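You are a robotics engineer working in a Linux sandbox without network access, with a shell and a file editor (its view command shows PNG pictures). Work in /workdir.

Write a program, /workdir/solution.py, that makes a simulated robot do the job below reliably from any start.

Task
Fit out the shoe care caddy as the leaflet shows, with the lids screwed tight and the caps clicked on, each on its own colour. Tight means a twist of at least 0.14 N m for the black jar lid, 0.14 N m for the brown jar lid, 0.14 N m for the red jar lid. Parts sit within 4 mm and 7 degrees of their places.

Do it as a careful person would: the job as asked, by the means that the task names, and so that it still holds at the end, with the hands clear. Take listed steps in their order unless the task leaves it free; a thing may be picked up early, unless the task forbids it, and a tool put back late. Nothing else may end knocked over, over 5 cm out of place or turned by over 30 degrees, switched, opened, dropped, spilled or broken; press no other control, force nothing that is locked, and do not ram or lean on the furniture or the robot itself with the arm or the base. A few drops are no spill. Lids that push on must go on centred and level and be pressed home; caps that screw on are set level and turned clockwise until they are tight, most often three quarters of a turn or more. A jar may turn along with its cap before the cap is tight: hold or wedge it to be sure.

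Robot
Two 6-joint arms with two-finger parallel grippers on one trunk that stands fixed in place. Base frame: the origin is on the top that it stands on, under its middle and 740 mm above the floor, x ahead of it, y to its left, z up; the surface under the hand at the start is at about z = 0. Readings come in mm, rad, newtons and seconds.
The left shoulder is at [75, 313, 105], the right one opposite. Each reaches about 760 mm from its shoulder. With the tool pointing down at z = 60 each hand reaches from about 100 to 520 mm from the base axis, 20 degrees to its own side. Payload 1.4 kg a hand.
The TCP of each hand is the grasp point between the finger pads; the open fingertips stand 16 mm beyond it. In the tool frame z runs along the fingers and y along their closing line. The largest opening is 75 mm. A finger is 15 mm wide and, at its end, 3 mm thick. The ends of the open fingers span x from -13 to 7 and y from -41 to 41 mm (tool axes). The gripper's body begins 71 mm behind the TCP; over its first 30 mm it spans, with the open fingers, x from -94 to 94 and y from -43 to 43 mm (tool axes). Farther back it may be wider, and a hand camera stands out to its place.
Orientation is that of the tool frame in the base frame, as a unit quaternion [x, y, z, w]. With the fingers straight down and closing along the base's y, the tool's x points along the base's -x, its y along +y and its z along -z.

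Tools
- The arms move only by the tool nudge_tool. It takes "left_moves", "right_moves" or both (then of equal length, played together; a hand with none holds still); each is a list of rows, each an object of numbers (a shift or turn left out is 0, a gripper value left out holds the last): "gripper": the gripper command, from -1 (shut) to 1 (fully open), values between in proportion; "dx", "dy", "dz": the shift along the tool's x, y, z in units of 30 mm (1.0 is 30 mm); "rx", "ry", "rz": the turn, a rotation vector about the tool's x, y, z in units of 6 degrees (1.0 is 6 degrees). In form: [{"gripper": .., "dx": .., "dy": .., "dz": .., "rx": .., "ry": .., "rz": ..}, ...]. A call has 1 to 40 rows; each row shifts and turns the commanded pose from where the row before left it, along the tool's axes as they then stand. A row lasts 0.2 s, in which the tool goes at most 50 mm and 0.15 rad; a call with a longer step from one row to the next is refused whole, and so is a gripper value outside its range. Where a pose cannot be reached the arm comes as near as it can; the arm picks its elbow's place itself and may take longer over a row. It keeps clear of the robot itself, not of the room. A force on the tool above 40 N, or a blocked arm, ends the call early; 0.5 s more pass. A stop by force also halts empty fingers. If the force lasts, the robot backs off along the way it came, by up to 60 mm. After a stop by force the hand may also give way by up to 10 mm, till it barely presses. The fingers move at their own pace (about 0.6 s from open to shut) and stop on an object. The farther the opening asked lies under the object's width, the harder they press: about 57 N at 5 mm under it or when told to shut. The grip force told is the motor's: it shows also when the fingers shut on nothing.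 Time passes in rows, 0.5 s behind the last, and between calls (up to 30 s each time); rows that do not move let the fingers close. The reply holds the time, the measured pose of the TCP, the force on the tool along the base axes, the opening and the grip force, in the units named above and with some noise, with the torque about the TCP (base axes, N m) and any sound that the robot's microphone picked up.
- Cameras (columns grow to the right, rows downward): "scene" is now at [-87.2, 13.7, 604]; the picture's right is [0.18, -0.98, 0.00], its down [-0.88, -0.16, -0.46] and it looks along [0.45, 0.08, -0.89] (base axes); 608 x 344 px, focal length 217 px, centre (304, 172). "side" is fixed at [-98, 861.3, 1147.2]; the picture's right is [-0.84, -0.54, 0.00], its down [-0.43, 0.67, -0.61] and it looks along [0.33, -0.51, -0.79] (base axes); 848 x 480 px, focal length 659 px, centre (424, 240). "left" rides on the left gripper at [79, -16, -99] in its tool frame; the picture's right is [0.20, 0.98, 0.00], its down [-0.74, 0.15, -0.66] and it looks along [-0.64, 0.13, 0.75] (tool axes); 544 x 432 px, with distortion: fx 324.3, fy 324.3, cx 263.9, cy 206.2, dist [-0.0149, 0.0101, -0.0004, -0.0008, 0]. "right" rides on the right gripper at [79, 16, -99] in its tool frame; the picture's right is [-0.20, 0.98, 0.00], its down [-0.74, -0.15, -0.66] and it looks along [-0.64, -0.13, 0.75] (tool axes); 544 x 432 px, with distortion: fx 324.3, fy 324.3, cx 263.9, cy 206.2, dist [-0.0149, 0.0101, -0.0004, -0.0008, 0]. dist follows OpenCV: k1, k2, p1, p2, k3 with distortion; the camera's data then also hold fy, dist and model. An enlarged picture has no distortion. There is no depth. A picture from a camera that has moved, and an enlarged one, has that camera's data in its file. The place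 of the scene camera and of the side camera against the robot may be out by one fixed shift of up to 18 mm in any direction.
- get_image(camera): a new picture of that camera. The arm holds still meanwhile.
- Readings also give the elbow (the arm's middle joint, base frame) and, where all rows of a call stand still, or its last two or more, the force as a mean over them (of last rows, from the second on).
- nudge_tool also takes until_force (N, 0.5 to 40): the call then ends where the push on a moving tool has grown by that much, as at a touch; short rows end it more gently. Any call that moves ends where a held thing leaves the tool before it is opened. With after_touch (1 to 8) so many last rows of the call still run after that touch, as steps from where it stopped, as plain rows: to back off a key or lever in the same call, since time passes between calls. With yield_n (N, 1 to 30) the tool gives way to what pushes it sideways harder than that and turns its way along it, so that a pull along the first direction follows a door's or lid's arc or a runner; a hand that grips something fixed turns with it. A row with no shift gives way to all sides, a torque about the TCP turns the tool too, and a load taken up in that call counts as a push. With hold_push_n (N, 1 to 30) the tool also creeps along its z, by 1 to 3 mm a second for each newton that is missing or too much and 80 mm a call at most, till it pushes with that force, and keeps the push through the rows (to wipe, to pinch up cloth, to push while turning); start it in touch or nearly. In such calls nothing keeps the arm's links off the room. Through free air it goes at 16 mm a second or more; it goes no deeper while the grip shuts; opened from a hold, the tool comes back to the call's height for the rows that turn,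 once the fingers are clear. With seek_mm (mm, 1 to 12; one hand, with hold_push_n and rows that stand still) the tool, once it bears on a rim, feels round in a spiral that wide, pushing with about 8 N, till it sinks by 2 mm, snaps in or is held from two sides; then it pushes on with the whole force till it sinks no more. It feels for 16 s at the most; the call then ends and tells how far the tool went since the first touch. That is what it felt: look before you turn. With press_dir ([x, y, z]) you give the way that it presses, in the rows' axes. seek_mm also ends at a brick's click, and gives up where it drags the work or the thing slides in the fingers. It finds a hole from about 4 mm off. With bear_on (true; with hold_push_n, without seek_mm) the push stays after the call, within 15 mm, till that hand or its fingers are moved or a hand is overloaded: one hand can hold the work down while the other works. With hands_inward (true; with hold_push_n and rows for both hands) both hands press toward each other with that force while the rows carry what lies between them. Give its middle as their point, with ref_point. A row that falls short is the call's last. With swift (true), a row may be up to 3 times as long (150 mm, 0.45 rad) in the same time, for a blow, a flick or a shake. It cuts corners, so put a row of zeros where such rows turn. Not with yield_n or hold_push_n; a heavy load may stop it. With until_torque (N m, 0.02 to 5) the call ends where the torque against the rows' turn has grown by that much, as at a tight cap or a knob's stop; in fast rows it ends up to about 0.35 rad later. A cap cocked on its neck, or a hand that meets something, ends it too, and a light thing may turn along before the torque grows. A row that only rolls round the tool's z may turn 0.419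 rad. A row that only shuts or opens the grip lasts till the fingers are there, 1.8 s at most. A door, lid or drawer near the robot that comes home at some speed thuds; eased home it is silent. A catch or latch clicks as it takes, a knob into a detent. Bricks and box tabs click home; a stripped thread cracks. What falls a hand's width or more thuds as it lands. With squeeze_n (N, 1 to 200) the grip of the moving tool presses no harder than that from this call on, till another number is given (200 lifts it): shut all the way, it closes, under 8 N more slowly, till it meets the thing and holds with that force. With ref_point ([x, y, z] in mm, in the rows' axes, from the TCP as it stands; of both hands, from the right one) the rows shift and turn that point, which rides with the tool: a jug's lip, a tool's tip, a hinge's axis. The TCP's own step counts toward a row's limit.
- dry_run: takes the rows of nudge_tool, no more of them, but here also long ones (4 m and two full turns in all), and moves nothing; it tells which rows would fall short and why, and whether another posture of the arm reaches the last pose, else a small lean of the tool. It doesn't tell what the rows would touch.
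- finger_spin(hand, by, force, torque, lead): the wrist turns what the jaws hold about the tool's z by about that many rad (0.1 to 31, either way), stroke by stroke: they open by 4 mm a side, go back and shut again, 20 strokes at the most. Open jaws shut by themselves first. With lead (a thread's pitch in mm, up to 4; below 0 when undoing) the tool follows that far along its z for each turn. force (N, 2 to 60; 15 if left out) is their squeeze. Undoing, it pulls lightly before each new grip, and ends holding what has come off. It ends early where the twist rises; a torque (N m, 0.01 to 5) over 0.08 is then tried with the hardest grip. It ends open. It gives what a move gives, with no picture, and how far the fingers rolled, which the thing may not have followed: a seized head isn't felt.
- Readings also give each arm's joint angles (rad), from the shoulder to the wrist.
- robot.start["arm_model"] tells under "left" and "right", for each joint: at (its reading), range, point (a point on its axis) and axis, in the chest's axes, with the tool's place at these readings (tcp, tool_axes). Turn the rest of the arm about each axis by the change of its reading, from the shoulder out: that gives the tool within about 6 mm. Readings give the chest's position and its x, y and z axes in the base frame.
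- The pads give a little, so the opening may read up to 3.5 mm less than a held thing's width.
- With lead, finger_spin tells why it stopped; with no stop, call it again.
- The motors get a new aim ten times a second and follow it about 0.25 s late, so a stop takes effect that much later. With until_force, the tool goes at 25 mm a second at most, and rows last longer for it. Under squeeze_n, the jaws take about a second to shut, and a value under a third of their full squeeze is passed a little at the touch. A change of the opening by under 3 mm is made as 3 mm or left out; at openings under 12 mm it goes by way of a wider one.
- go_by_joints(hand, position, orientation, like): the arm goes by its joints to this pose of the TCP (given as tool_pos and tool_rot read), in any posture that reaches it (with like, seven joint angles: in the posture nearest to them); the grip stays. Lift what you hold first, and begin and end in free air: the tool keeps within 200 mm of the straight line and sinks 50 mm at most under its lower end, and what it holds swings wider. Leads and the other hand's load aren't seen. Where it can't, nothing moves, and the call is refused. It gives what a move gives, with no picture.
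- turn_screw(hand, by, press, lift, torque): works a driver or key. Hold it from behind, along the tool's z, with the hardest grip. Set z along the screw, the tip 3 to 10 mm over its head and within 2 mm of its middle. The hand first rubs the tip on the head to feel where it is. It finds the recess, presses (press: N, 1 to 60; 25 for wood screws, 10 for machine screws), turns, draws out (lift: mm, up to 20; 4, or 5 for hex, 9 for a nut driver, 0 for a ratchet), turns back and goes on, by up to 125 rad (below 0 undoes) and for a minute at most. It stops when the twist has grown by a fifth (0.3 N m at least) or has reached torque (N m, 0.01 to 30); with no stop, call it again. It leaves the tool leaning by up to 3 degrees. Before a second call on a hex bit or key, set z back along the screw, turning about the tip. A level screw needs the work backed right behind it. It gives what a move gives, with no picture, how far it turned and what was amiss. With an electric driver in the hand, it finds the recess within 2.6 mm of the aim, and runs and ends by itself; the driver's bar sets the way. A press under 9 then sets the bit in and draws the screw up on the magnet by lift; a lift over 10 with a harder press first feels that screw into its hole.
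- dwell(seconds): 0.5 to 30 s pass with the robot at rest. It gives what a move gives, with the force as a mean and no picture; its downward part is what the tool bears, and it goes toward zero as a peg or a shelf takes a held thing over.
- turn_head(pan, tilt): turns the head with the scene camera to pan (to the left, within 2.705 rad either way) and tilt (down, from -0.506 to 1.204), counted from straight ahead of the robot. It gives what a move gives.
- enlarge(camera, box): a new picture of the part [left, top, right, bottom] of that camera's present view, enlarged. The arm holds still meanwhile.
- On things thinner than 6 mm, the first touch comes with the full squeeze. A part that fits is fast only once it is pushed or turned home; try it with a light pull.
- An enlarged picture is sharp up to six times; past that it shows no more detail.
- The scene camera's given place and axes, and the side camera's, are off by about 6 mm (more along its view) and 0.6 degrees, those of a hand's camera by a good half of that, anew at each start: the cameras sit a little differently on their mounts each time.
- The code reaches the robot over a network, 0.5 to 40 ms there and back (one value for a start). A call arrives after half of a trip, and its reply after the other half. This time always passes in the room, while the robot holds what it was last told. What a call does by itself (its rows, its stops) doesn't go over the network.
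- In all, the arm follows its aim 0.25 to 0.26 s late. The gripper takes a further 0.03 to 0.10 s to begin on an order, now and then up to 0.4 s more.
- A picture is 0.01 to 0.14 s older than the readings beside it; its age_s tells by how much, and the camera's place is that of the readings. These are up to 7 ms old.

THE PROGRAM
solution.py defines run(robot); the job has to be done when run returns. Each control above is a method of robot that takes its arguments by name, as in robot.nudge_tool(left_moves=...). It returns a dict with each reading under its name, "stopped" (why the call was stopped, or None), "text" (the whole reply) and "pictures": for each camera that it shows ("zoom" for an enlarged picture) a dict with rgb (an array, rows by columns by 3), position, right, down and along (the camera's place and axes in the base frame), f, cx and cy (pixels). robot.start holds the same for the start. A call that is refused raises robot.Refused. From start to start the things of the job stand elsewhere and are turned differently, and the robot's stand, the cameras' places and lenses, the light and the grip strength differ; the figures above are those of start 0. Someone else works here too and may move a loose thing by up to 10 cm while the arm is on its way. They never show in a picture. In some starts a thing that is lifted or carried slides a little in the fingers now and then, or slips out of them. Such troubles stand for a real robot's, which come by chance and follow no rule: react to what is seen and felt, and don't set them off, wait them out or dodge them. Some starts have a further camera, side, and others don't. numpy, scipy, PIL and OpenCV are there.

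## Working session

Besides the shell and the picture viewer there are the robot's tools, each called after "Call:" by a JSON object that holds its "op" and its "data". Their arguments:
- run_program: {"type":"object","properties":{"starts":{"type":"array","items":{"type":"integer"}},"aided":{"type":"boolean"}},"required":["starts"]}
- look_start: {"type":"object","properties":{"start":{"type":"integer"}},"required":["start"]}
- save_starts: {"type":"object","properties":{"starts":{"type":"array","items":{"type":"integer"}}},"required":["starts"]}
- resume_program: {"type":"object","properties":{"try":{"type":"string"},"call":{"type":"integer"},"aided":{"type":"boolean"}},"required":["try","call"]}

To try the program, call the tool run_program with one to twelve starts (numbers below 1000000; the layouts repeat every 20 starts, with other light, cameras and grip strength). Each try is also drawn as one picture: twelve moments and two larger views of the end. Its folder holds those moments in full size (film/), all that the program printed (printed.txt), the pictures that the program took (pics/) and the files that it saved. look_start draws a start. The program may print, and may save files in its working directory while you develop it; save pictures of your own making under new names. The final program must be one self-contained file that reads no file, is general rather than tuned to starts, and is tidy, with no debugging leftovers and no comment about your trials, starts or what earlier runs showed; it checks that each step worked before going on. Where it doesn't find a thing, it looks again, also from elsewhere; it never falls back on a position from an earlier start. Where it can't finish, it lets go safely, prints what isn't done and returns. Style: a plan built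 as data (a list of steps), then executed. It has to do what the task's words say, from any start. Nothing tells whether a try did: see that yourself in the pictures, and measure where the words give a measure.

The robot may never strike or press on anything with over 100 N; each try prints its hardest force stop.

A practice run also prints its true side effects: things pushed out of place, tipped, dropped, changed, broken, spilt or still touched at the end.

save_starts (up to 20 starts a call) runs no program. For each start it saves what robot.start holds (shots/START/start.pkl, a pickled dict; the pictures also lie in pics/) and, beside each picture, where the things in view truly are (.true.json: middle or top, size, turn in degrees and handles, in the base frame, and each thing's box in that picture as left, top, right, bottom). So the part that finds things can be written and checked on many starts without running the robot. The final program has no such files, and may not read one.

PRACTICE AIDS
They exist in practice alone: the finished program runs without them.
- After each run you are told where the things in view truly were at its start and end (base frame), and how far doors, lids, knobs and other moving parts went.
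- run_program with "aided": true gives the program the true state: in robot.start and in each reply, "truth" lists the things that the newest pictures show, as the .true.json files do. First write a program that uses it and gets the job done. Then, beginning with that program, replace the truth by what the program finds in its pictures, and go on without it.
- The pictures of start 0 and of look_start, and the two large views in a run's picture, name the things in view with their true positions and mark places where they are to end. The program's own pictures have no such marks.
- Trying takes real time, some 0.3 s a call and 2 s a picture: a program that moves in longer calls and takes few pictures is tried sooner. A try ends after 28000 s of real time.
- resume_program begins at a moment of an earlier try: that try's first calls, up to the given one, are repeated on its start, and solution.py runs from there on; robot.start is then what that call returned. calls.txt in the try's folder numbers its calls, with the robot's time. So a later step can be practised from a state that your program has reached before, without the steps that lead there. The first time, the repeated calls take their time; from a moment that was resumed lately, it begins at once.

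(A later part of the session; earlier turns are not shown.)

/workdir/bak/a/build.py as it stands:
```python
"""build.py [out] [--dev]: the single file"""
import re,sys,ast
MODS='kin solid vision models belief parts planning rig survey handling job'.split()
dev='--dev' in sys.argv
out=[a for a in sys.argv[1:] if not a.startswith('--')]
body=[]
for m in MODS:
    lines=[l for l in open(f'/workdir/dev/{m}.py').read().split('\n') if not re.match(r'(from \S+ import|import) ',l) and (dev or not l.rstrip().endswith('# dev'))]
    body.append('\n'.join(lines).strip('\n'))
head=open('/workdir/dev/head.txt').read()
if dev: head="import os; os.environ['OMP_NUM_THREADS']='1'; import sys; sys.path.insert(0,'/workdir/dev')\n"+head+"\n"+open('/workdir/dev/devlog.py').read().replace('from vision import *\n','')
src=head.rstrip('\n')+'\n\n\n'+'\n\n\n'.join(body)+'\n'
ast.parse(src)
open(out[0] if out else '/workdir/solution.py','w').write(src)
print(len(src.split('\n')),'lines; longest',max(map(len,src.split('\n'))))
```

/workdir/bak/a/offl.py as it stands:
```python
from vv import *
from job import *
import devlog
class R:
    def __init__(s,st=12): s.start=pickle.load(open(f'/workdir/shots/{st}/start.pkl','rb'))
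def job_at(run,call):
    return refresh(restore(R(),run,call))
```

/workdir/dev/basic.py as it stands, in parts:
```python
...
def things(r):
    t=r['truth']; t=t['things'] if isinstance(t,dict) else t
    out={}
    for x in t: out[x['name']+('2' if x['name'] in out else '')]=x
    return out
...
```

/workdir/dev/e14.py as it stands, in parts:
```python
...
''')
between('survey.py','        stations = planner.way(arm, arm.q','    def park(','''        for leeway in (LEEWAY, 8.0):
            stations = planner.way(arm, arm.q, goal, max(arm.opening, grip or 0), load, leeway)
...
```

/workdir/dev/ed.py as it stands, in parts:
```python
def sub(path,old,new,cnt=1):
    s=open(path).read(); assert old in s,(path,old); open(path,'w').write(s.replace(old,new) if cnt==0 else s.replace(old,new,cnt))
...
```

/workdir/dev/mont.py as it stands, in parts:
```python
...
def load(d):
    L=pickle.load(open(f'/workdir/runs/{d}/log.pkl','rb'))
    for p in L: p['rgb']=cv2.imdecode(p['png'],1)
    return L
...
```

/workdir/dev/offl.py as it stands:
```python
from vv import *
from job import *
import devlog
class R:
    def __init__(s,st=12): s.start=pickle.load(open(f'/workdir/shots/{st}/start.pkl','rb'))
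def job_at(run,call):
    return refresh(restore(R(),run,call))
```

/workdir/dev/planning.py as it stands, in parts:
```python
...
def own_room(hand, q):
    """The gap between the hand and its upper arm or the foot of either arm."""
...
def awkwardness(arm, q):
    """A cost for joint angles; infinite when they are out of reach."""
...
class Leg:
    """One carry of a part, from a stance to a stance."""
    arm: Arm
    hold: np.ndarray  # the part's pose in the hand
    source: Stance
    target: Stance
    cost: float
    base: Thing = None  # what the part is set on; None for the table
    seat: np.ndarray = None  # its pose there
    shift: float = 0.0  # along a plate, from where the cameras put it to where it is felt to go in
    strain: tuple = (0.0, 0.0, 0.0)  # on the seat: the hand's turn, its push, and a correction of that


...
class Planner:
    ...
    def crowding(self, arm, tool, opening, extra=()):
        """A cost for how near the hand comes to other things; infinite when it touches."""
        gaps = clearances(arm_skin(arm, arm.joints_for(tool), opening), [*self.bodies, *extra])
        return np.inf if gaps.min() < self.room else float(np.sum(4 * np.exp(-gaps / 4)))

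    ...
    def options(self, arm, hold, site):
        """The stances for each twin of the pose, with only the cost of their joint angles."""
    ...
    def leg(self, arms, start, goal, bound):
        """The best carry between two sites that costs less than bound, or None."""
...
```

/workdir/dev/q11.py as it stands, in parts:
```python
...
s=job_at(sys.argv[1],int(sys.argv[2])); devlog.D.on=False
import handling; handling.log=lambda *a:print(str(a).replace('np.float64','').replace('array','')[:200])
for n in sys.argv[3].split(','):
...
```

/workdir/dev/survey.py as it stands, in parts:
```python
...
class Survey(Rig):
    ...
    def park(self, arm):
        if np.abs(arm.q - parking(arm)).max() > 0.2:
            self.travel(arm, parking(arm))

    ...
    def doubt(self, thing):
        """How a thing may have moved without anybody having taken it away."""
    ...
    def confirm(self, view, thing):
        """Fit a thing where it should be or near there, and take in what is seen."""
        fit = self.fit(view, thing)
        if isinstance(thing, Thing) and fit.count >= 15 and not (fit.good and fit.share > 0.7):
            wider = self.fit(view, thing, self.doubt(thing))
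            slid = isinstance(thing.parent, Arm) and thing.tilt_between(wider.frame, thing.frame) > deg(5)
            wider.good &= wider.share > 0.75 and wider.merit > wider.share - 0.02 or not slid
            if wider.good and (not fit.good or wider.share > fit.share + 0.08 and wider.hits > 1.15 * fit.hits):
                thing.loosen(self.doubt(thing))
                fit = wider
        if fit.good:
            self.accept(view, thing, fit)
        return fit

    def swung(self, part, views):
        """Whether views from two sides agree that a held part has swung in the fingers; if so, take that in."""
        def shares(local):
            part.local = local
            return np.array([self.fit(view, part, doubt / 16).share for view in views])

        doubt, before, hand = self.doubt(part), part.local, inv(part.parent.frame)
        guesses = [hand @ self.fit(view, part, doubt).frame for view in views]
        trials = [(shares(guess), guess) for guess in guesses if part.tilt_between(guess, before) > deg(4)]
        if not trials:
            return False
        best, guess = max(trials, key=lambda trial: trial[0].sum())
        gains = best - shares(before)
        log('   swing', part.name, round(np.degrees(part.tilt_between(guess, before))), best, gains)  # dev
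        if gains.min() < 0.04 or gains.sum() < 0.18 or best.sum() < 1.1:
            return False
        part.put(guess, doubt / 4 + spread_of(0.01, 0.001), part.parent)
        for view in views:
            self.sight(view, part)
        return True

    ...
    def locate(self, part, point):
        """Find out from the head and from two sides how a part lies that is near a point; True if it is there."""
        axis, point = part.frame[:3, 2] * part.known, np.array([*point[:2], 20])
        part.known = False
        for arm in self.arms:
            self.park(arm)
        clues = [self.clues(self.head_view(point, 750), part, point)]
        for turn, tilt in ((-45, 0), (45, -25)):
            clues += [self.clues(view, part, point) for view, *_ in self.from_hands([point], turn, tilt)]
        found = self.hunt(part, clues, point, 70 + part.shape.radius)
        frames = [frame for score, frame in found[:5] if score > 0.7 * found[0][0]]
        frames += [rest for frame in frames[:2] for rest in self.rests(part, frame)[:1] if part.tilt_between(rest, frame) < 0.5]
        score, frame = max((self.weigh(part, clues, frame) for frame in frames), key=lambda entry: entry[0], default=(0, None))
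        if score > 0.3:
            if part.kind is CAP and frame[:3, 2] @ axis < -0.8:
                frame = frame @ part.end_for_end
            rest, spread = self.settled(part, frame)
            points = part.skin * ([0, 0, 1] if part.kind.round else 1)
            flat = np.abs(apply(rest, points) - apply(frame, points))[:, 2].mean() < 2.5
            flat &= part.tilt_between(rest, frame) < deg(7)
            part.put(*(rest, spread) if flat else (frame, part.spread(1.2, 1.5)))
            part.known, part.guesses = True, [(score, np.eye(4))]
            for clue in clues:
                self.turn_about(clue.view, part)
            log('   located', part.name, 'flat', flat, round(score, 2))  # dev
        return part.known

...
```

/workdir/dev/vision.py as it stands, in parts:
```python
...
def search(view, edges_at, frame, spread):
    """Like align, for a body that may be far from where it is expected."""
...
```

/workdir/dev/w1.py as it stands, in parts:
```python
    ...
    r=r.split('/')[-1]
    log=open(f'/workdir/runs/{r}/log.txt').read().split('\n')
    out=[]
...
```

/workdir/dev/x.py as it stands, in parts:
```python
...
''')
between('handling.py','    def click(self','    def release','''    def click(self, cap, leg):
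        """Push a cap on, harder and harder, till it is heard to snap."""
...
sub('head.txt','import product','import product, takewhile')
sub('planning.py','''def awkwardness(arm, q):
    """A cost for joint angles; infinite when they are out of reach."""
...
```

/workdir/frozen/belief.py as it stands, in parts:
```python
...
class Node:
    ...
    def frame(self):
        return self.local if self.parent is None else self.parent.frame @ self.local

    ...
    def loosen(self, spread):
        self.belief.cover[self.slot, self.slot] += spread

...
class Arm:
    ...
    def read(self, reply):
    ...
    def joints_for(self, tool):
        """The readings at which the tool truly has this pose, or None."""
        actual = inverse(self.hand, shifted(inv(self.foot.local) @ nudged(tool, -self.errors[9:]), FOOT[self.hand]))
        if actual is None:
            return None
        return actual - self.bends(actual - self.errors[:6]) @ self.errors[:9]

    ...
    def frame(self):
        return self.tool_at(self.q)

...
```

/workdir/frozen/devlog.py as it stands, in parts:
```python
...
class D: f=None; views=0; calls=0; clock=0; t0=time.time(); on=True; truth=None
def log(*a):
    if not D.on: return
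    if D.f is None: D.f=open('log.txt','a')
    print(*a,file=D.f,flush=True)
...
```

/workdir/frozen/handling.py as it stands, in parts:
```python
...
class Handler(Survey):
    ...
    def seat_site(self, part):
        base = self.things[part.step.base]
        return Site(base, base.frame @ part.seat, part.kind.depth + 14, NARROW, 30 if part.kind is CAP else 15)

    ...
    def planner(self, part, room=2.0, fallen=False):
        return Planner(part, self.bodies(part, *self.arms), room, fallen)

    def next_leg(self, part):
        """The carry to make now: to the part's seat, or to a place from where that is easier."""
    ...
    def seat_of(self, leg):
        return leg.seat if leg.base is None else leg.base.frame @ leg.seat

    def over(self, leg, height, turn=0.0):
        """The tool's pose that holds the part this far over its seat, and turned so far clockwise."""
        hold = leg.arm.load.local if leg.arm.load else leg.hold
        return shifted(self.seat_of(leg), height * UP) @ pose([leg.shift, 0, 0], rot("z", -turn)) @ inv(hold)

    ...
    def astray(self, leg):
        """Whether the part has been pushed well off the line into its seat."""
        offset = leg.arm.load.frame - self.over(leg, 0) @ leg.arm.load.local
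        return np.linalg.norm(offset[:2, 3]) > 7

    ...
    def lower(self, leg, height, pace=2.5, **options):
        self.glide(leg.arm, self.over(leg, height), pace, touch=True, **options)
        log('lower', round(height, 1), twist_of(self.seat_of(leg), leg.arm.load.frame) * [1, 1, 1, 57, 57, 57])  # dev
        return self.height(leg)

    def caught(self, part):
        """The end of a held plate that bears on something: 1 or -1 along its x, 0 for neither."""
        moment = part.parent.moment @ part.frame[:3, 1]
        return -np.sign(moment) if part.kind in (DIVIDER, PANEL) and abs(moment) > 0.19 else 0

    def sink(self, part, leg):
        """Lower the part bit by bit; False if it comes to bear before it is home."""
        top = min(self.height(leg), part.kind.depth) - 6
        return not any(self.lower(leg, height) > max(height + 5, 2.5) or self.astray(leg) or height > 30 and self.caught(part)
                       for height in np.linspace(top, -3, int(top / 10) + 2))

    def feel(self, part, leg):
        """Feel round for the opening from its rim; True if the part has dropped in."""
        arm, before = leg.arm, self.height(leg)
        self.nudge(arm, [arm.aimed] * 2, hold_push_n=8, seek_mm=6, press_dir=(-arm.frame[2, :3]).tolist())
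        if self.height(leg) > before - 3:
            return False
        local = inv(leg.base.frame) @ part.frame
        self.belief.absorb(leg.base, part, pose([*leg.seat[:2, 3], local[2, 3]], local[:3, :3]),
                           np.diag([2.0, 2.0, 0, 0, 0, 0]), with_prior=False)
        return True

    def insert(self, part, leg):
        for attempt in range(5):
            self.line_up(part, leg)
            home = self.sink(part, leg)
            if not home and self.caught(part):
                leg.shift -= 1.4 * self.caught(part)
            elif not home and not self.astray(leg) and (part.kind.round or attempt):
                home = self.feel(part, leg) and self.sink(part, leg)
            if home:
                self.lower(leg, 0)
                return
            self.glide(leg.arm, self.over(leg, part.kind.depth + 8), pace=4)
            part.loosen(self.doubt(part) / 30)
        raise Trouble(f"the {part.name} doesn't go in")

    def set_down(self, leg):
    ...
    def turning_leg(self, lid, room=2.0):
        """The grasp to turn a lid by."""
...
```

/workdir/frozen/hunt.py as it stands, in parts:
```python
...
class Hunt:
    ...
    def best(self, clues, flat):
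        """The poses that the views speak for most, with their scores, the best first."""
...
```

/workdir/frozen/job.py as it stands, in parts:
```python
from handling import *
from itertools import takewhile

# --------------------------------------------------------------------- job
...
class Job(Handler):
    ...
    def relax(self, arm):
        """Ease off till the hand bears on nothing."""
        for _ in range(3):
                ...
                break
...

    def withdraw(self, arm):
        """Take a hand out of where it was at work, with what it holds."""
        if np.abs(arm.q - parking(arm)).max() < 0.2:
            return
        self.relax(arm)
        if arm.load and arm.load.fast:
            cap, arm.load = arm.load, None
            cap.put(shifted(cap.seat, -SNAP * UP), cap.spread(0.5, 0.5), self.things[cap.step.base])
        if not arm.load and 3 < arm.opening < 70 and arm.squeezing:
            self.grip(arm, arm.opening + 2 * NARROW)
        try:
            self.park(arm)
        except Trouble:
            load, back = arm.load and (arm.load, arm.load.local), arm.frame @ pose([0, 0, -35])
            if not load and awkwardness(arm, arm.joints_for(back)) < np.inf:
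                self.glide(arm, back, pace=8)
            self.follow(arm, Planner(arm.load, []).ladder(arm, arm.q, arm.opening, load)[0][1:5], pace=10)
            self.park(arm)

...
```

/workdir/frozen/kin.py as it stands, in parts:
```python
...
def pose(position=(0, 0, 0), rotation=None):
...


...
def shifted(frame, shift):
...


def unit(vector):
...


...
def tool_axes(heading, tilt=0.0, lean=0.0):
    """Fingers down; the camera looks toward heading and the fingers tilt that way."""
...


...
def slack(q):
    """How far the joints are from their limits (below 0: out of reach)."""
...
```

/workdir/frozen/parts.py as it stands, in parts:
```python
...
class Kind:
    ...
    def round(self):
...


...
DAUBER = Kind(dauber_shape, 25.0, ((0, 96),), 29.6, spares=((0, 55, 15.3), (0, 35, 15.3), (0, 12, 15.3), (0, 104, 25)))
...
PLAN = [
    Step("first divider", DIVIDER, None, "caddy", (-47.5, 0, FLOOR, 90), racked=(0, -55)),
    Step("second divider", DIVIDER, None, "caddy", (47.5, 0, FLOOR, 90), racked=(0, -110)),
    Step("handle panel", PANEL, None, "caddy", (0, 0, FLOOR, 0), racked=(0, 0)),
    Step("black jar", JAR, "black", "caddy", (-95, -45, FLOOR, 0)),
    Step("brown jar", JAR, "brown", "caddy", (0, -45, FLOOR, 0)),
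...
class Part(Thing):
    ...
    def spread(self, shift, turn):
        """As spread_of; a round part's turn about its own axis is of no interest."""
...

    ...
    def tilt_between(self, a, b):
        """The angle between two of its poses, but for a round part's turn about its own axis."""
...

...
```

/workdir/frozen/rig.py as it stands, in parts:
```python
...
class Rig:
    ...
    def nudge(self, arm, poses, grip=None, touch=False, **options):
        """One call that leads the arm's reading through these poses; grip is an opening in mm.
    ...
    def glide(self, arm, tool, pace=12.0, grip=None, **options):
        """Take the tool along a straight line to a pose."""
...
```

View /workdir/pics/m.png

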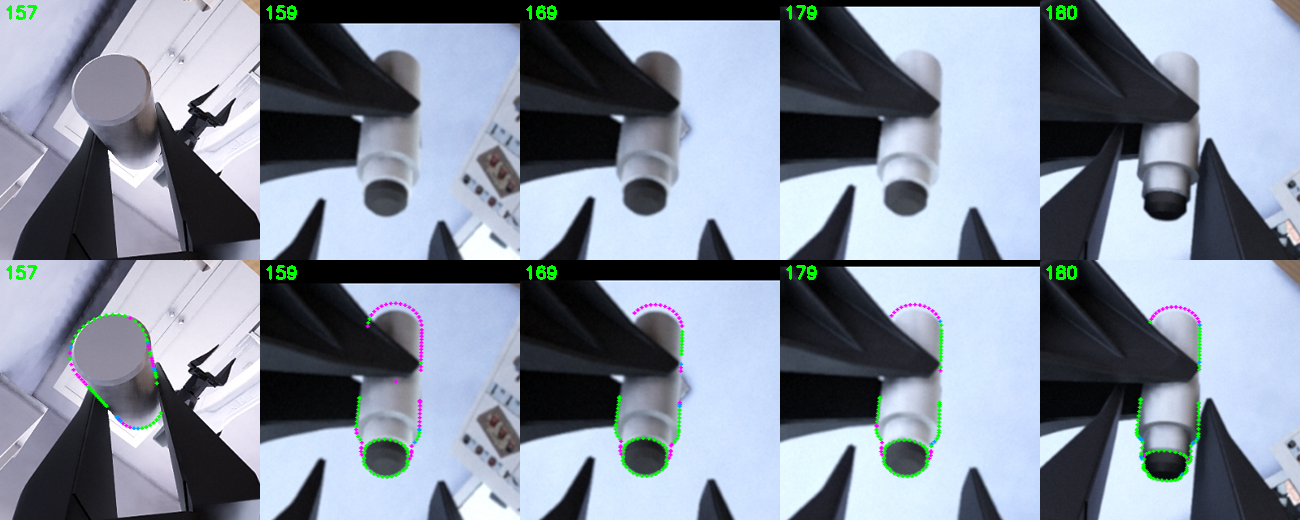

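```bash
cd /workdir/dev; export OMP_NUM_THREADS=1; cat > y3.py <<'E'
from ed import *
sub('survey.py', '''            slid = isinstance(thing.parent, Arm) and thing.tilt_between(wider.frame, thing.frame) > deg(5)
            wider.good &= wider.share > 0.75 and wider.merit > wider.share - 0.02 or not slid
''', '''            swing = thing.tilt_between(wider.frame, thing.frame) if isinstance(thing.parent, Arm) else 0.0
            wider.good &= swing < deg(5) or wider.share > 0.75 and wider.merit > wider.share - 0.02
            if swing > deg(2.5) and thing.kind is DAUBER:  # it swings toward the hand's camera, which can't tell how far
                wider.good &= view.camera is self.head and wider.share > 0.6
''')
sub('survey.py', '''if gains.min() < 0.04 or gains.sum() < 0.18 or best.sum() < 1.1:''', '''if gains.min() < -0.02 or gains.sum() < 0.18 or best.sum() < 1.1:''')
sub('planning.py', '''    shift: float = 0.0  # along a plate, from where the cameras put it to where it is felt to go in
''', '''    shift: tuple = (0.0, 0.0, 0.0)  # from where the cameras put the part to where it is felt to go in
''')
sub('handling.py', '''shifted(self.seat_of(leg), height * UP) @ pose([leg.shift, 0, 0], rot("z", -turn)) @ inv(hold)''',
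 '''shifted(self.seat_of(leg), height * UP + leg.shift) @ pose(rotation=rot("z", -turn)) @ inv(hold)''')
sub('handling.py', '''        top = min(self.height(leg), part.kind.depth) - 6
        return not any(self.lower(leg, height) > max(height + 5, 2.5) or self.astray(leg) or height > 30 and self.caught(part)
                       for height in np.linspace(top, -3, int(top / 10) + 2))
''', '''        top = min(self.height(leg), part.kind.depth) - 6
        for height in np.linspace(top, -3, int(top / 10) + 2):
            if (self.lower(leg, height) > max(height + 5, 2.5) or self.astray(leg) or height > 30 and self.caught(part)
                    or height > 20 and part.kind is DAUBER and leg.arm.force[2] > 7):
                return False
        return True

    def probe(self, part, leg):
        """Try a long thin part a little to either side, the way it swings in the fingers; True if it has gone in."""
        for offset in (3.5, -3.5, 7, -7):
            self.lower(leg, part.kind.depth + 3)
            leg.shift = offset * unit(np.cross(leg.arm.frame[:3, 1], UP))
            self.lower(leg, part.kind.depth + 2)
            if self.sink(part, leg):
                return True
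            if self.astray(leg):
                break
        return False
''')
sub('handling.py', '''                leg.shift -= 1.4 * self.caught(part)
            elif not home and not self.astray(leg) and (part.kind.round or attempt):
''', '''                leg.shift -= 1.4 * self.caught(part) * part.frame[:3, 0]
            elif not home and not self.astray(leg) and part.kind is DAUBER:
                home = attempt % 2 == 1 and self.probe(part, leg)
            elif not home and not self.astray(leg) and (part.kind.round or attempt):
''')
sub('handling.py', '''            self.glide(leg.arm, self.over(leg, part.kind.depth + 8), pace=4)
            part.loosen(self.doubt(part) / 30)
''', '''            self.glide(leg.arm, self.over(leg, part.kind.depth + 8), pace=4)
            leg.shift = np.multiply(leg.shift, part.kind is not DAUBER)
            part.loosen(self.doubt(part) / 30)
''')
sub('job.py', '''        self.relax(arm)
        if arm.load and arm.load.fast:''', '''        with suppress(Short):
            self.relax(arm)
        if arm.load and arm.load.fast:''')
sub('job.py', '''            self.park(arm)
        except Trouble:
            load,''', '''            self.park(arm)
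        except Short:
            self.nudge(arm, [shifted(arm.reading, 30 * UP)])
            self.park(arm)
        except Trouble:
            load,''')
sub('job.py', 'from itertools import takewhile\n', 'from contextlib import suppress\nfrom itertools import takewhile\n')
E
python y3.py; cat head.txt; cat > y6.py <<'E'
from offl import *
import sys,time,re
D.on=False
import handling
handling.log=lambda *a:None
def cks(r): return [(int(m[1]),m[2]) for m in re.finditer(r'=== checkpoint (\d+) (.*)',open(f'/workdir/runs/{r}/log.txt').read())]
names=[s.name for s in PLAN]
for r in sys.argv[1:]:
    txt=open(f'/workdir/runs/{r}/log.txt').read()
    print(r,'was',re.findall(r'turning (\w+ cost [\d.]+ sweep \d+)',txt))
    for call,what in cks(r):
        if what=='trouble': continue
        k=0 if what=='survey' else names.index(what[5:])+1
        if k<3 or k>12: continue
        j=job_at(r,call); p=j.things[names[k]]; t=time.time()
        if what=='done red jar':
            for n in names[6:9]:
                lid=j.things[n]; keep=(lid.local,lid.parent)
                lid.put(lid.seat.copy(),lid.spread(.5,.5),j.things[lid.step.base])
                try:
                    l=j.turning_leg(lid); print('  turn',n,l.arm.hand,round(l.cost,1),round(np.degrees(l.target.sweep)),inv(l.hold)[:3,2].round(2))
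                except Trouble as e: print('  turn',n,e)
            j=job_at(r,call); p=j.things[names[k]]
        if np.hypot(p.frame[0,3]-60,abs(p.frame[1,3])-300)>190 and k not in (3,6): continue
        was=re.search(r'leg '+p.name+r' (\w+ to [\w ]+) costs (\[[^]]*\])',txt)
        try:
            l=j.next_leg(p); print('  ',p.name,p.frame[:3,3].round(),l.arm.hand,l.base and l.base.name,round(l.cost,1),'was',was and (was[1],was[2].replace('np.float64','')))
        except Trouble as e: print('  ',p.name,e)
E
(python y6.py 047_start50 047_start52 047_start55 043_start45 > /tmp/a.txt 2>&1 &) ; python y6.py 047_start56 047_start58 043_start53 047_start73; sleep 3; cat /tmp/a.txt
```

```text
"""Fits out the shoe care caddy.

Every thing has a solid model whose edges are fitted to the pictures.  One filter
corrects the things' poses, the cameras' places and the arms' readings together.
PLAN lists the leaflet's steps; Job works through them and checks each one.
"""
import re
from copy import copy
from dataclasses import dataclass, replace
from functools import lru_cache
from itertools import product, takewhile

import cv2
import numpy as np
from scipy.cluster.vq import kmeans2
from scipy.linalg import block_diag
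from scipy.ndimage import distance_transform_edt
from scipy.spatial import ConvexHull
from scipy.spatial.transform import Rotation
047_start56 was ['right cost 10.3 sweep 30']
   black jar [ 352. -111.    8.] left caddy 13.6 was ('left to caddy', '[(8.6)]')
  turn black lid left 11.8 20 [ 0.57  0.   -0.82]
  turn brown lid left 7.2 50 [ 0.57  0.   -0.82]
  turn red lid right 4.6 70 [ 0.5   0.   -0.87]
   black lid [ 279. -197.    8.] left black jar 7.9 was ('left to black jar', '[(7.8)]')
047_start58 was ['right cost 10.8 sweep 30']
   black jar [303. -44.   8.] left caddy 12.8 was ('left to caddy', '[(12.1)]')
  turn black lid right 13.9 20 [ 0.71  0.   -0.71]
  turn brown lid left 8.7 30 [ 0.57  0.   -0.82]
  turn red lid right 4.6 70 [ 0.5   0.   -0.87]
   black lid [ 169. -147.    7.] left black jar 8.5 was ('left to black jar', '[(7.4)]')
043_start53 was ['left cost 4.2 sweep 90', 'left cost 5.6 sweep 50', 'right cost 5.2 sweep 50']
   black jar [ 370. -163.    4.] right caddy 5.7 was ('right to caddy', '[(5.6)]')
  turn black lid left 4.2 90 [ 0.09  0.   -1.  ]
  turn brown lid left 5.6 50 [ 0.09  0.   -1.  ]
  turn red lid right 5.2 50 [ 0.5   0.   -0.87]
   black lid [ 238. -306.    8.] right black jar 8.7 was ('right to black jar', '[(8.7)]')
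047_start73 was ['right cost 4.4 sweep 70', 'left cost 5.6 sweep 50', 'right cost 5.3 sweep 50']
   black jar [ 359. -166.    4.] right caddy 5.6 was ('right to caddy', '[(5.5)]')
  turn black lid right 4.4 70 [ 0.5   0.   -0.87]
  turn brown lid left 5.7 50 [ 0.09  0.   -1.  ]
  turn red lid right 5.3 50 [ 0.5   0.   -0.87]
   black lid [ 227. -311.    7.] right black jar 8.3 was ('right to black jar', '[(8.3)]')
```

```bash
cd /workdir/dev; export OMP_NUM_THREADS=1; sleep 20; cat /tmp/a.txt; cat > y7.py <<'E'
from offl import *
import sys,time,re
D.on=False
r=sys.argv[1]
call=int(re.search(r'=== checkpoint (\d+) done red jar',open(f'/workdir/runs/{r}/log.txt').read())[1])
j=job_at(r,call); c=j.things['caddy']; print('caddy',c.frame[:3,3].round(),round(np.degrees(np.arctan2(c.frame[1,0],c.frame[0,0]))))
lid=j.things['black lid']; lid.put(lid.seat.copy(),lid.spread(.5,.5),j.things[lid.step.base]); print(lid.frame[:3,3].round())
pl=j.planner(lid,2.0); site=replace(j.seat_site(lid),rise=5,push=45)
for arm in j.arms:
  for tilt in range(-30,61,10):
    hold=inv(pose([0,0,10.5],tool_axes(0,deg(tilt)))@pose(-PAD)); s=''
    for st in pl.options(arm,hold,site):
        q=arm.joints_for(st.tool)
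        if st.cost==np.inf:
            ch='j' if slack(q)<0.03 else 'w' if awkwardness(arm,q)==np.inf and own_room(arm.hand,q)>=11 else 'r' if awkwardness(arm,q)==np.inf else 'b' if awkwardness(arm,arm.joints_for(st.back))==np.inf else 's'
        else:
            cr=pl.crowding(arm,st.tool,st.opening); ch='x' if cr==np.inf else str(min(9,int(cr+st.cost)))
        s+=ch
    print(arm.hand[0],'%3d'%tilt,s)
E
python y7.py 047_start56; python y7.py 047_start58
```

```text
caddy [273. 112.   0.] -91
[231. 207.  46.]
l -30 sxxxxxxxxxxsjjjjjjjsss644xxxxxxbjjjj
l -20 xxxxxxxxxxxsjjjjjjjjss43xxxxxxxxxxxx
l -10 xxxxxxxxxx5jjjjjjjjj533xxxxxxxxxxxxx
l   0 xxxxxxxxxxjjjjjjjjjjj3xxxxxxxxxxxxxx
l  10 xxxxxxxxxbjjjjjjjjjjjjxxxxxxxxx4ssxx
l  20 3xxxxxxxbjjjjjjjjjjjjjjxxxxxxx5srrs4
l  30 42xxxxxbjjjjjjjjjjjjjjjjbxxxx4srrrrr
l  40 rs33xxbjjjjjjjjjjjjjjjjjjbxx45rrrrrr
l  50 rrs3bjjjjjjjjjjjjjjjjjjjjjbx4srrrrrr
l  60 rrrbjjjjjjjjjjjjjjjjjjjjjjjbbsrrrrrr
r -30 jjjjjjjjjjjjjjjjjjrrjjjjjjjjjjjxxjjj
r -20 jjjjjjjjjjjjjjjjjjjwjjjjjjjjjjjxbjjj
r -10 jjjjjjjjjjjjjjjjjjjjjjjjjjjjjjjjjjjj
r   0 jjjjjjjjjjjjjjjjjjjjjjjjjjjjjjjjjjjj
r  10 jjjjjjjjjjjjjjjjjjjjjjjjjjjjjjjjjjjj
r  20 jjjjjbxxxxbjjjjjjjjjjjjjjjjjjjjjjjjj
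r  30 jjxxxxxxxxxxx6jjjjjjjjjjjjjjjjjjjjjj
r  40 jb55xxxxxxxxxxbjjjjjjjjjjjjjjjjjjjjj
r  50 rrrs44xxxxxxxxxjjjjjjjjjjjjjjjjjjjjj
r  60 rrrr43xxxxxxxxxjjjjjjjjjjjjjjjjjjjjj
caddy [277. 155.  -0.] -92
[236. 252.  46.]
l -30 xxxxxxxxxxxxbrjjjjjjbss64xxxxxxxxxxx
l -20 xxxxxxxxxxxssjjjjjjjsss4xxxxxxxxxxxx
l -10 xxxxxxxxxx4sjjjjjjjjjs4xxxxxxxxxxxxx
l   0 xxxxxxxxxx4jjjjjjjjjjjxxxxxxxxxxxxxx
l  10 xxxxxxxxxxbjjjjjjjjjjjjxxxxxxxx4ssss
l  20 sxxxxxxxxbjjjjjjjjjjjjjjxxxxxx5srrrr
l  30 rsxxxxxxbjjjjjjjjjjjjjjjjbxxxx4rrrrr
l  40 rsss5xbjjjjjjjjjjjjjjjjjjjbxxxsrrrrr
l  50 rrrs4bjjjjjjjjjjjjjjjjjjjjjjbxsrrrrr
l  60 rrrrbjjjjjjjjjjjjjjjjjjjjjjjjbrrrrjj
r -30 jjjjjjjjjjjjjjjjjjjjjjjjjjjjjjjjjjjj
r -20 jjjjjjjjjjjjjjjjjjjjjjjjjjjjjjjjjjjj
r -10 jjjjjjjjjjjjjjjjjjjjjjjjjjjjjjjjjjjj
r   0 jjjjjjjjjjjjjjjjjjjjjjjjjjjjjjjjjjjj
r  10 jjjjjjjjjjjjjjjjjjjjjjjjjjjjjjjjjjjj
r  20 jjjjjjjjjjjjjjjjjjjjjjjjjjjjjjjjjjjj
r  30 jjjjjjsxxjjjjjjjjjjjjjjjjjjjjjjjjjjj
r  40 jjj4xxxxxxxxxjjjjjjjjjjjjjjjjjjjjjjj
r  50 jjrr34xxxxxxxxjjjjjjjjjjjjjjjjjjjjjj
r  60 jrrrr4xxxxxxxxjjjjjjjjjjjjjjjjjjjjjj
```

```bash
cd /workdir/dev; sleep 15; cat /tmp/a.txt; pgrep -f y6.py; grep -h "^stroke" ../runs/047_start56/log.txt | sed -E 's/ +/ /g; s/np.float64//g; s/array//g' | cut -c1-150 | head -20; grep -c "out of reach" ../runs/043_start45/log.txt; grep "^turning" ../runs/04[37]_start*/log.txt | awk '{print substr($1,12,7),$2,$4,$6}' | awk '$4<45' | tr '\n' ';'
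```

```text
14402
stroke 30 twist 0.05 F (0.0, 0.0, 0.0) [-0.31 0.25 37.44] [225.0, 207.0, 31.0] y-80 t0 [225.0, 207.0, 53.0] y-106 t0
stroke 60 twist 0.08 F (0.0, 0.0, 0.0) [-0.2 0.09 37.24] [225.0, 207.0, 31.0] y-82 t0 [225.0, 207.0, 53.0] y-136 t0
stroke 90 twist 0.04 F (0.0, 0.0, 0.0) [-0.17 0.15 36.94] [225.0, 207.0, 31.0] y-84 t0 [225.0, 207.0, 53.0] y-166 t0
stroke 120 twist 0.08 F (0.0, 0.0, 0.0) [-0.22 0.16 36.73] [225.0, 207.0, 31.0] y-86 t0 [225.0, 207.0, 53.0] y164 t0
stroke 150 twist 0.11 F (0.0, 0.0, 0.0) [-0.27 0.23 36.5 ] [225.0, 207.0, 31.0] y-87 t0 [225.0, 207.0, 52.0] y135 t0
stroke 180 twist 0.07 F (0.0, 0.0, 0.0) [-0.2 0.2 36.19] [225.0, 206.0, 31.0] y-88 t0 [225.0, 206.0, 52.0] y105 t0
stroke 210 twist 0.03 F (0.0, 0.0, 0.0) [-0.04 0.15 36.05] [225.0, 207.0, 31.0] y-90 t0 [225.0, 207.0, 52.0] y75 t0
stroke 240 twist 0.06 F (0.0, 0.0, 0.0) [-0.14 0.06 35.83] [225.0, 207.0, 31.0] y-92 t0 [225.0, 207.0, 52.0] y45 t0
stroke 270 twist 0.06 F (0.0, 0.0, 0.0) [-0.18 0.11 35.55] [226.0, 207.0, 31.0] y-93 t0 [226.0, 207.0, 52.0] y15 t0
stroke 300 twist 0.04 F (0.0, 0.0, 0.0) [-0.33 0.43 35.36] [225.0, 208.0, 31.0] y-96 t0 [225.0, 208.0, 51.0] y-15 t0
stroke 330 twist 0.03 F (0.0, 0.0, 0.0) [-0.01 0.01 35.02] [225.0, 207.0, 31.0] y-98 t0 [225.0, 207.0, 51.0] y-45 t0
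stroke 360 twist 0.07 F (0.0, 0.0, 0.0) [-0.38 0.53 34.82] [225.0, 208.0, 31.0] y-99 t0 [225.0, 208.0, 51.0] y-75 t0
stroke 390 twist 0.07 F (0.0, 0.0, 0.0) [-0.32 0.36 34.59] [225.0, 208.0, 31.0] y-100 t0 [225.0, 208.0, 51.0] y-105 t0
stroke 420 twist 0.09 F (0.0, 0.0, 0.0) [-0.15 0.06 34.3 ] [225.0, 207.0, 31.0] y-101 t0 [225.0, 207.0, 50.0] y-135 t0
stroke 450 twist 0.07 F (0.0, 0.0, 0.0) [-0.08 -0.07 34.11] [226.0, 207.0, 31.0] y-102 t0 [226.0, 207.0, 50.0] y-165 t0
stroke 480 twist 0.27 F (0.0, 0.0, 0.0) [-0.14 0.03 33.92] [226.0, 207.0, 31.0] y-108 t0 [226.0, 207.0, 50.0] y166 t0
1
_start4 right 6.0 40;_start4 left 5.7 40;_start4 left 6.4 40;_start4 left 9.0 30;_start4 left 9.8 40;_start5 left 6.3 40;_start5 left 6.0 40;_start5 right 10.3 30;_start5 right 5.8 40;_start5 right 10.8 30;_start5 left 7.2 40;_start6 right 5.8 40;_start6 left 6.4 40;
```

```bash
cd /workdir/dev; for i in $(seq 40); do pgrep -f y6.py >/dev/null || break; sleep 5; done; cat /tmp/a.txt; cat freeze; cat stub.txt
```

```text
047_start50 was ['left cost 4.1 sweep 90']
   black jar [ 331. -114.    8.] right caddy 5.3 was ('right to caddy', '[(5.3)]')
  turn black lid left 4.1 90 [ 0.09  0.   -1.  ]
  turn brown lid left 5.0 70 [-0.09  0.   -1.  ]
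  turn red lid left 4.3 90 [ 0.09  0.   -1.  ]
   black lid [ 185. -170.    8.] right black jar 6.1 was ('right to black jar', '[(6.0)]')
   brown lid [ 182. -291.    7.] right None 9.7 was ('left to None', '[(8.6), (6.1)]')
047_start52 was ['left cost 6.0 sweep 40', 'left cost 6.3 sweep 60', 'right cost 4.6 sweep 60']
   black jar [ 298. -205.    8.] left caddy 6.2 was ('left to caddy', '[(6.2)]')
  turn black lid left 6.0 40 [ 0.42  0.   -0.91]
  turn brown lid left 6.4 60 [ 0.64  0.   -0.77]
  turn red lid right 4.6 60 [ 0.42  0.   -0.91]
   black lid [ 182. -280.    7.] left None 10.1 was ('left to black jar', '[(8.8)]')
   brown lid [ 202. -378.    8.] right brown jar 6.6 was ('right to brown jar', '[(6.6)]')
   red lid [ 218. -206.    8.] right red jar 6.0 was ('right to red jar', '[(5.9)]')
047_start55 was ['left cost 5.3 sweep 70', 'right cost 6.9 sweep 50', 'right cost 5.1 sweep 50']
   black jar [ 337. -189.    8.] left caddy 6.4 was ('left to caddy', '[(6.4)]')
  turn black lid left 5.3 70 [ 0.09  0.   -1.  ]
  turn brown lid right 7.0 50 [ 0.17  0.   -0.98]
  turn red lid right 5.1 50 [ 0.34  0.   -0.94]
   black lid [ 223. -286.    8.] left black jar 11.4 was ('left to black jar', '[(8.5)]')
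043_start45 was ['left cost 9.0 sweep 30', 'left cost 9.8 sweep 40', 'left cost 6.2 sweep 50', 'right cost 4.6 sweep 60']
   black jar [ 299. -116.    8.] left caddy 8.1 was ('left to caddy', '[(7.9)]')
  turn black lid left 9.1 30 [ 0.34  0.   -0.94]
  turn brown lid left 6.1 50 [-0.09  0.   -1.  ]
  turn red lid right 4.6 60 [ 0.5   0.   -0.87]
   black lid [ 179. -187.    8.] left black jar 9.4 was ('left to black jar', '[(6.7)]')
   brown lid [ 216. -283.    8.] right brown jar 6.9 was ('right to brown jar', '[(6.9)]')
#!/bin/bash
rm -rf /workdir/frozen; mkdir /workdir/frozen; cd /workdir/dev
cp kin.py solid.py vision.py hunt.py models.py belief.py parts.py planning.py rig.py survey.py handling.py job.py devlog.py drop.py /workdir/frozen/
sed 's#/workdir/dev#/workdir/frozen#' stub.txt > /workdir/solution.py
import os; os.environ['OMP_NUM_THREADS']='1'
import sys; sys.path.insert(0,'/workdir/dev')
from job import *
```

```bash
cd /workdir/dev; export OMP_NUM_THREADS=1; sed -i 's/^from copy import copy$/from contextlib import suppress\nfrom copy import copy/' head.txt; cat build.py; python build.py /tmp/clean.py; wc /tmp/clean.py; awk 'length>125{c++} END{print c}' /tmp/clean.py; awk 'length>128{print NR": "length}' /tmp/clean.py | tr '\n' ' '; cat > unused.py <<'E'
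import ast,re,sys,builtins
src=open('/tmp/clean.py').read(); t=ast.parse(src)
words=re.findall(r'\w+',src); from collections import Counter; C=Counter(words)
for n in ast.walk(t):
    if isinstance(n,(ast.FunctionDef,ast.ClassDef)) and C[n.name]<2: print('unused def',n.name)
    if isinstance(n,ast.Name) and isinstance(n.ctx,ast.Store) and C[n.id]<2: print('unused name',n.id,n.lineno)
    if isinstance(n,ast.Attribute) and isinstance(n.ctx,ast.Store) and C[n.attr]<2: print('unused attr',n.attr,n.lineno)
    if isinstance(n,ast.alias) and C[(n.asname or n.name).split('.')[-1]]<2: print('unused import',n.name)
    if isinstance(n,ast.FunctionDef):
        loads={m.id for m in ast.walk(n) if isinstance(m,ast.Name) and isinstance(m.ctx,ast.Load)}
        for a in n.args.args:
            if a.arg not in loads and a.arg!='self': print('unused arg',n.name,a.arg)
        for m in ast.walk(n):
            if isinstance(m,ast.Name) and isinstance(m.ctx,ast.Store) and m.id not in loads and m.id!='_': print('unused local',n.name,m.id)
top=Counter(n.name for n in t.body if isinstance(n,(ast.FunctionDef,ast.ClassDef)))
for n in t.body:
    if isinstance(n,ast.Assign):
        for m in ast.walk(n.targets[0]):
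            if isinstance(m,ast.Name): top[m.id]+=1
print('dups',[k for k,v in top.items() if v>1])
g={}; exec(compile(src,'x','exec'),g:={'__name__':'__main__'})
stores={m.id for m in ast.walk(t) if isinstance(m,ast.Name) and isinstance(m.ctx,ast.Store)}|{a.arg for m in ast.walk(t) if isinstance(m,ast.arguments) for a in m.args+m.kwonlyargs+[x for x in (m.vararg,m.kwarg) if x]}|{m.name for m in ast.walk(t) if isinstance(m,(ast.FunctionDef,ast.ExceptHandler))}
print('undefined',{m.id for m in ast.walk(t) if isinstance(m,ast.Name) and m.id not in g and m.id not in stores and not hasattr(builtins,m.id)})
E
python unused.py
```

```text
"""build.py [out] [--dev]: the single file"""
import re,sys,ast
MODS='kin solid vision hunt models belief parts planning rig survey handling job'.split()
dev='--dev' in sys.argv
out=[a for a in sys.argv[1:] if not a.startswith('--')]
body=[]
for m in MODS:
    lines=[l for l in open(f'/workdir/dev/{m}.py').read().split('\n') if not re.match(r'(from \S+ import|import) ',l) and (dev or not l.rstrip().endswith('# dev'))]
    body.append('\n'.join(lines).strip('\n'))
head=open('/workdir/dev/head.txt').read()
if dev: head="import os; os.environ['OMP_NUM_THREADS']='1'; import sys; sys.path.insert(0,'/workdir/dev')\n"+head+"\n"+open('/workdir/dev/devlog.py').read().replace('from vision import *\n','')
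src=head.rstrip('\n')+'\n\n\n'+'\n\n\n'.join(body)+'\n'
ast.parse(src)
open(out[0] if out else '/workdir/solution.py','w').write(src)
print(len(src.split('\n')),'lines; longest',max(map(len,src.split('\n'))))
2822 lines; longest 128
  2821  18093 145236 /tmp/clean.py
5
unused def wrap
unused arg on_table thing
dups []
undefined set()
```

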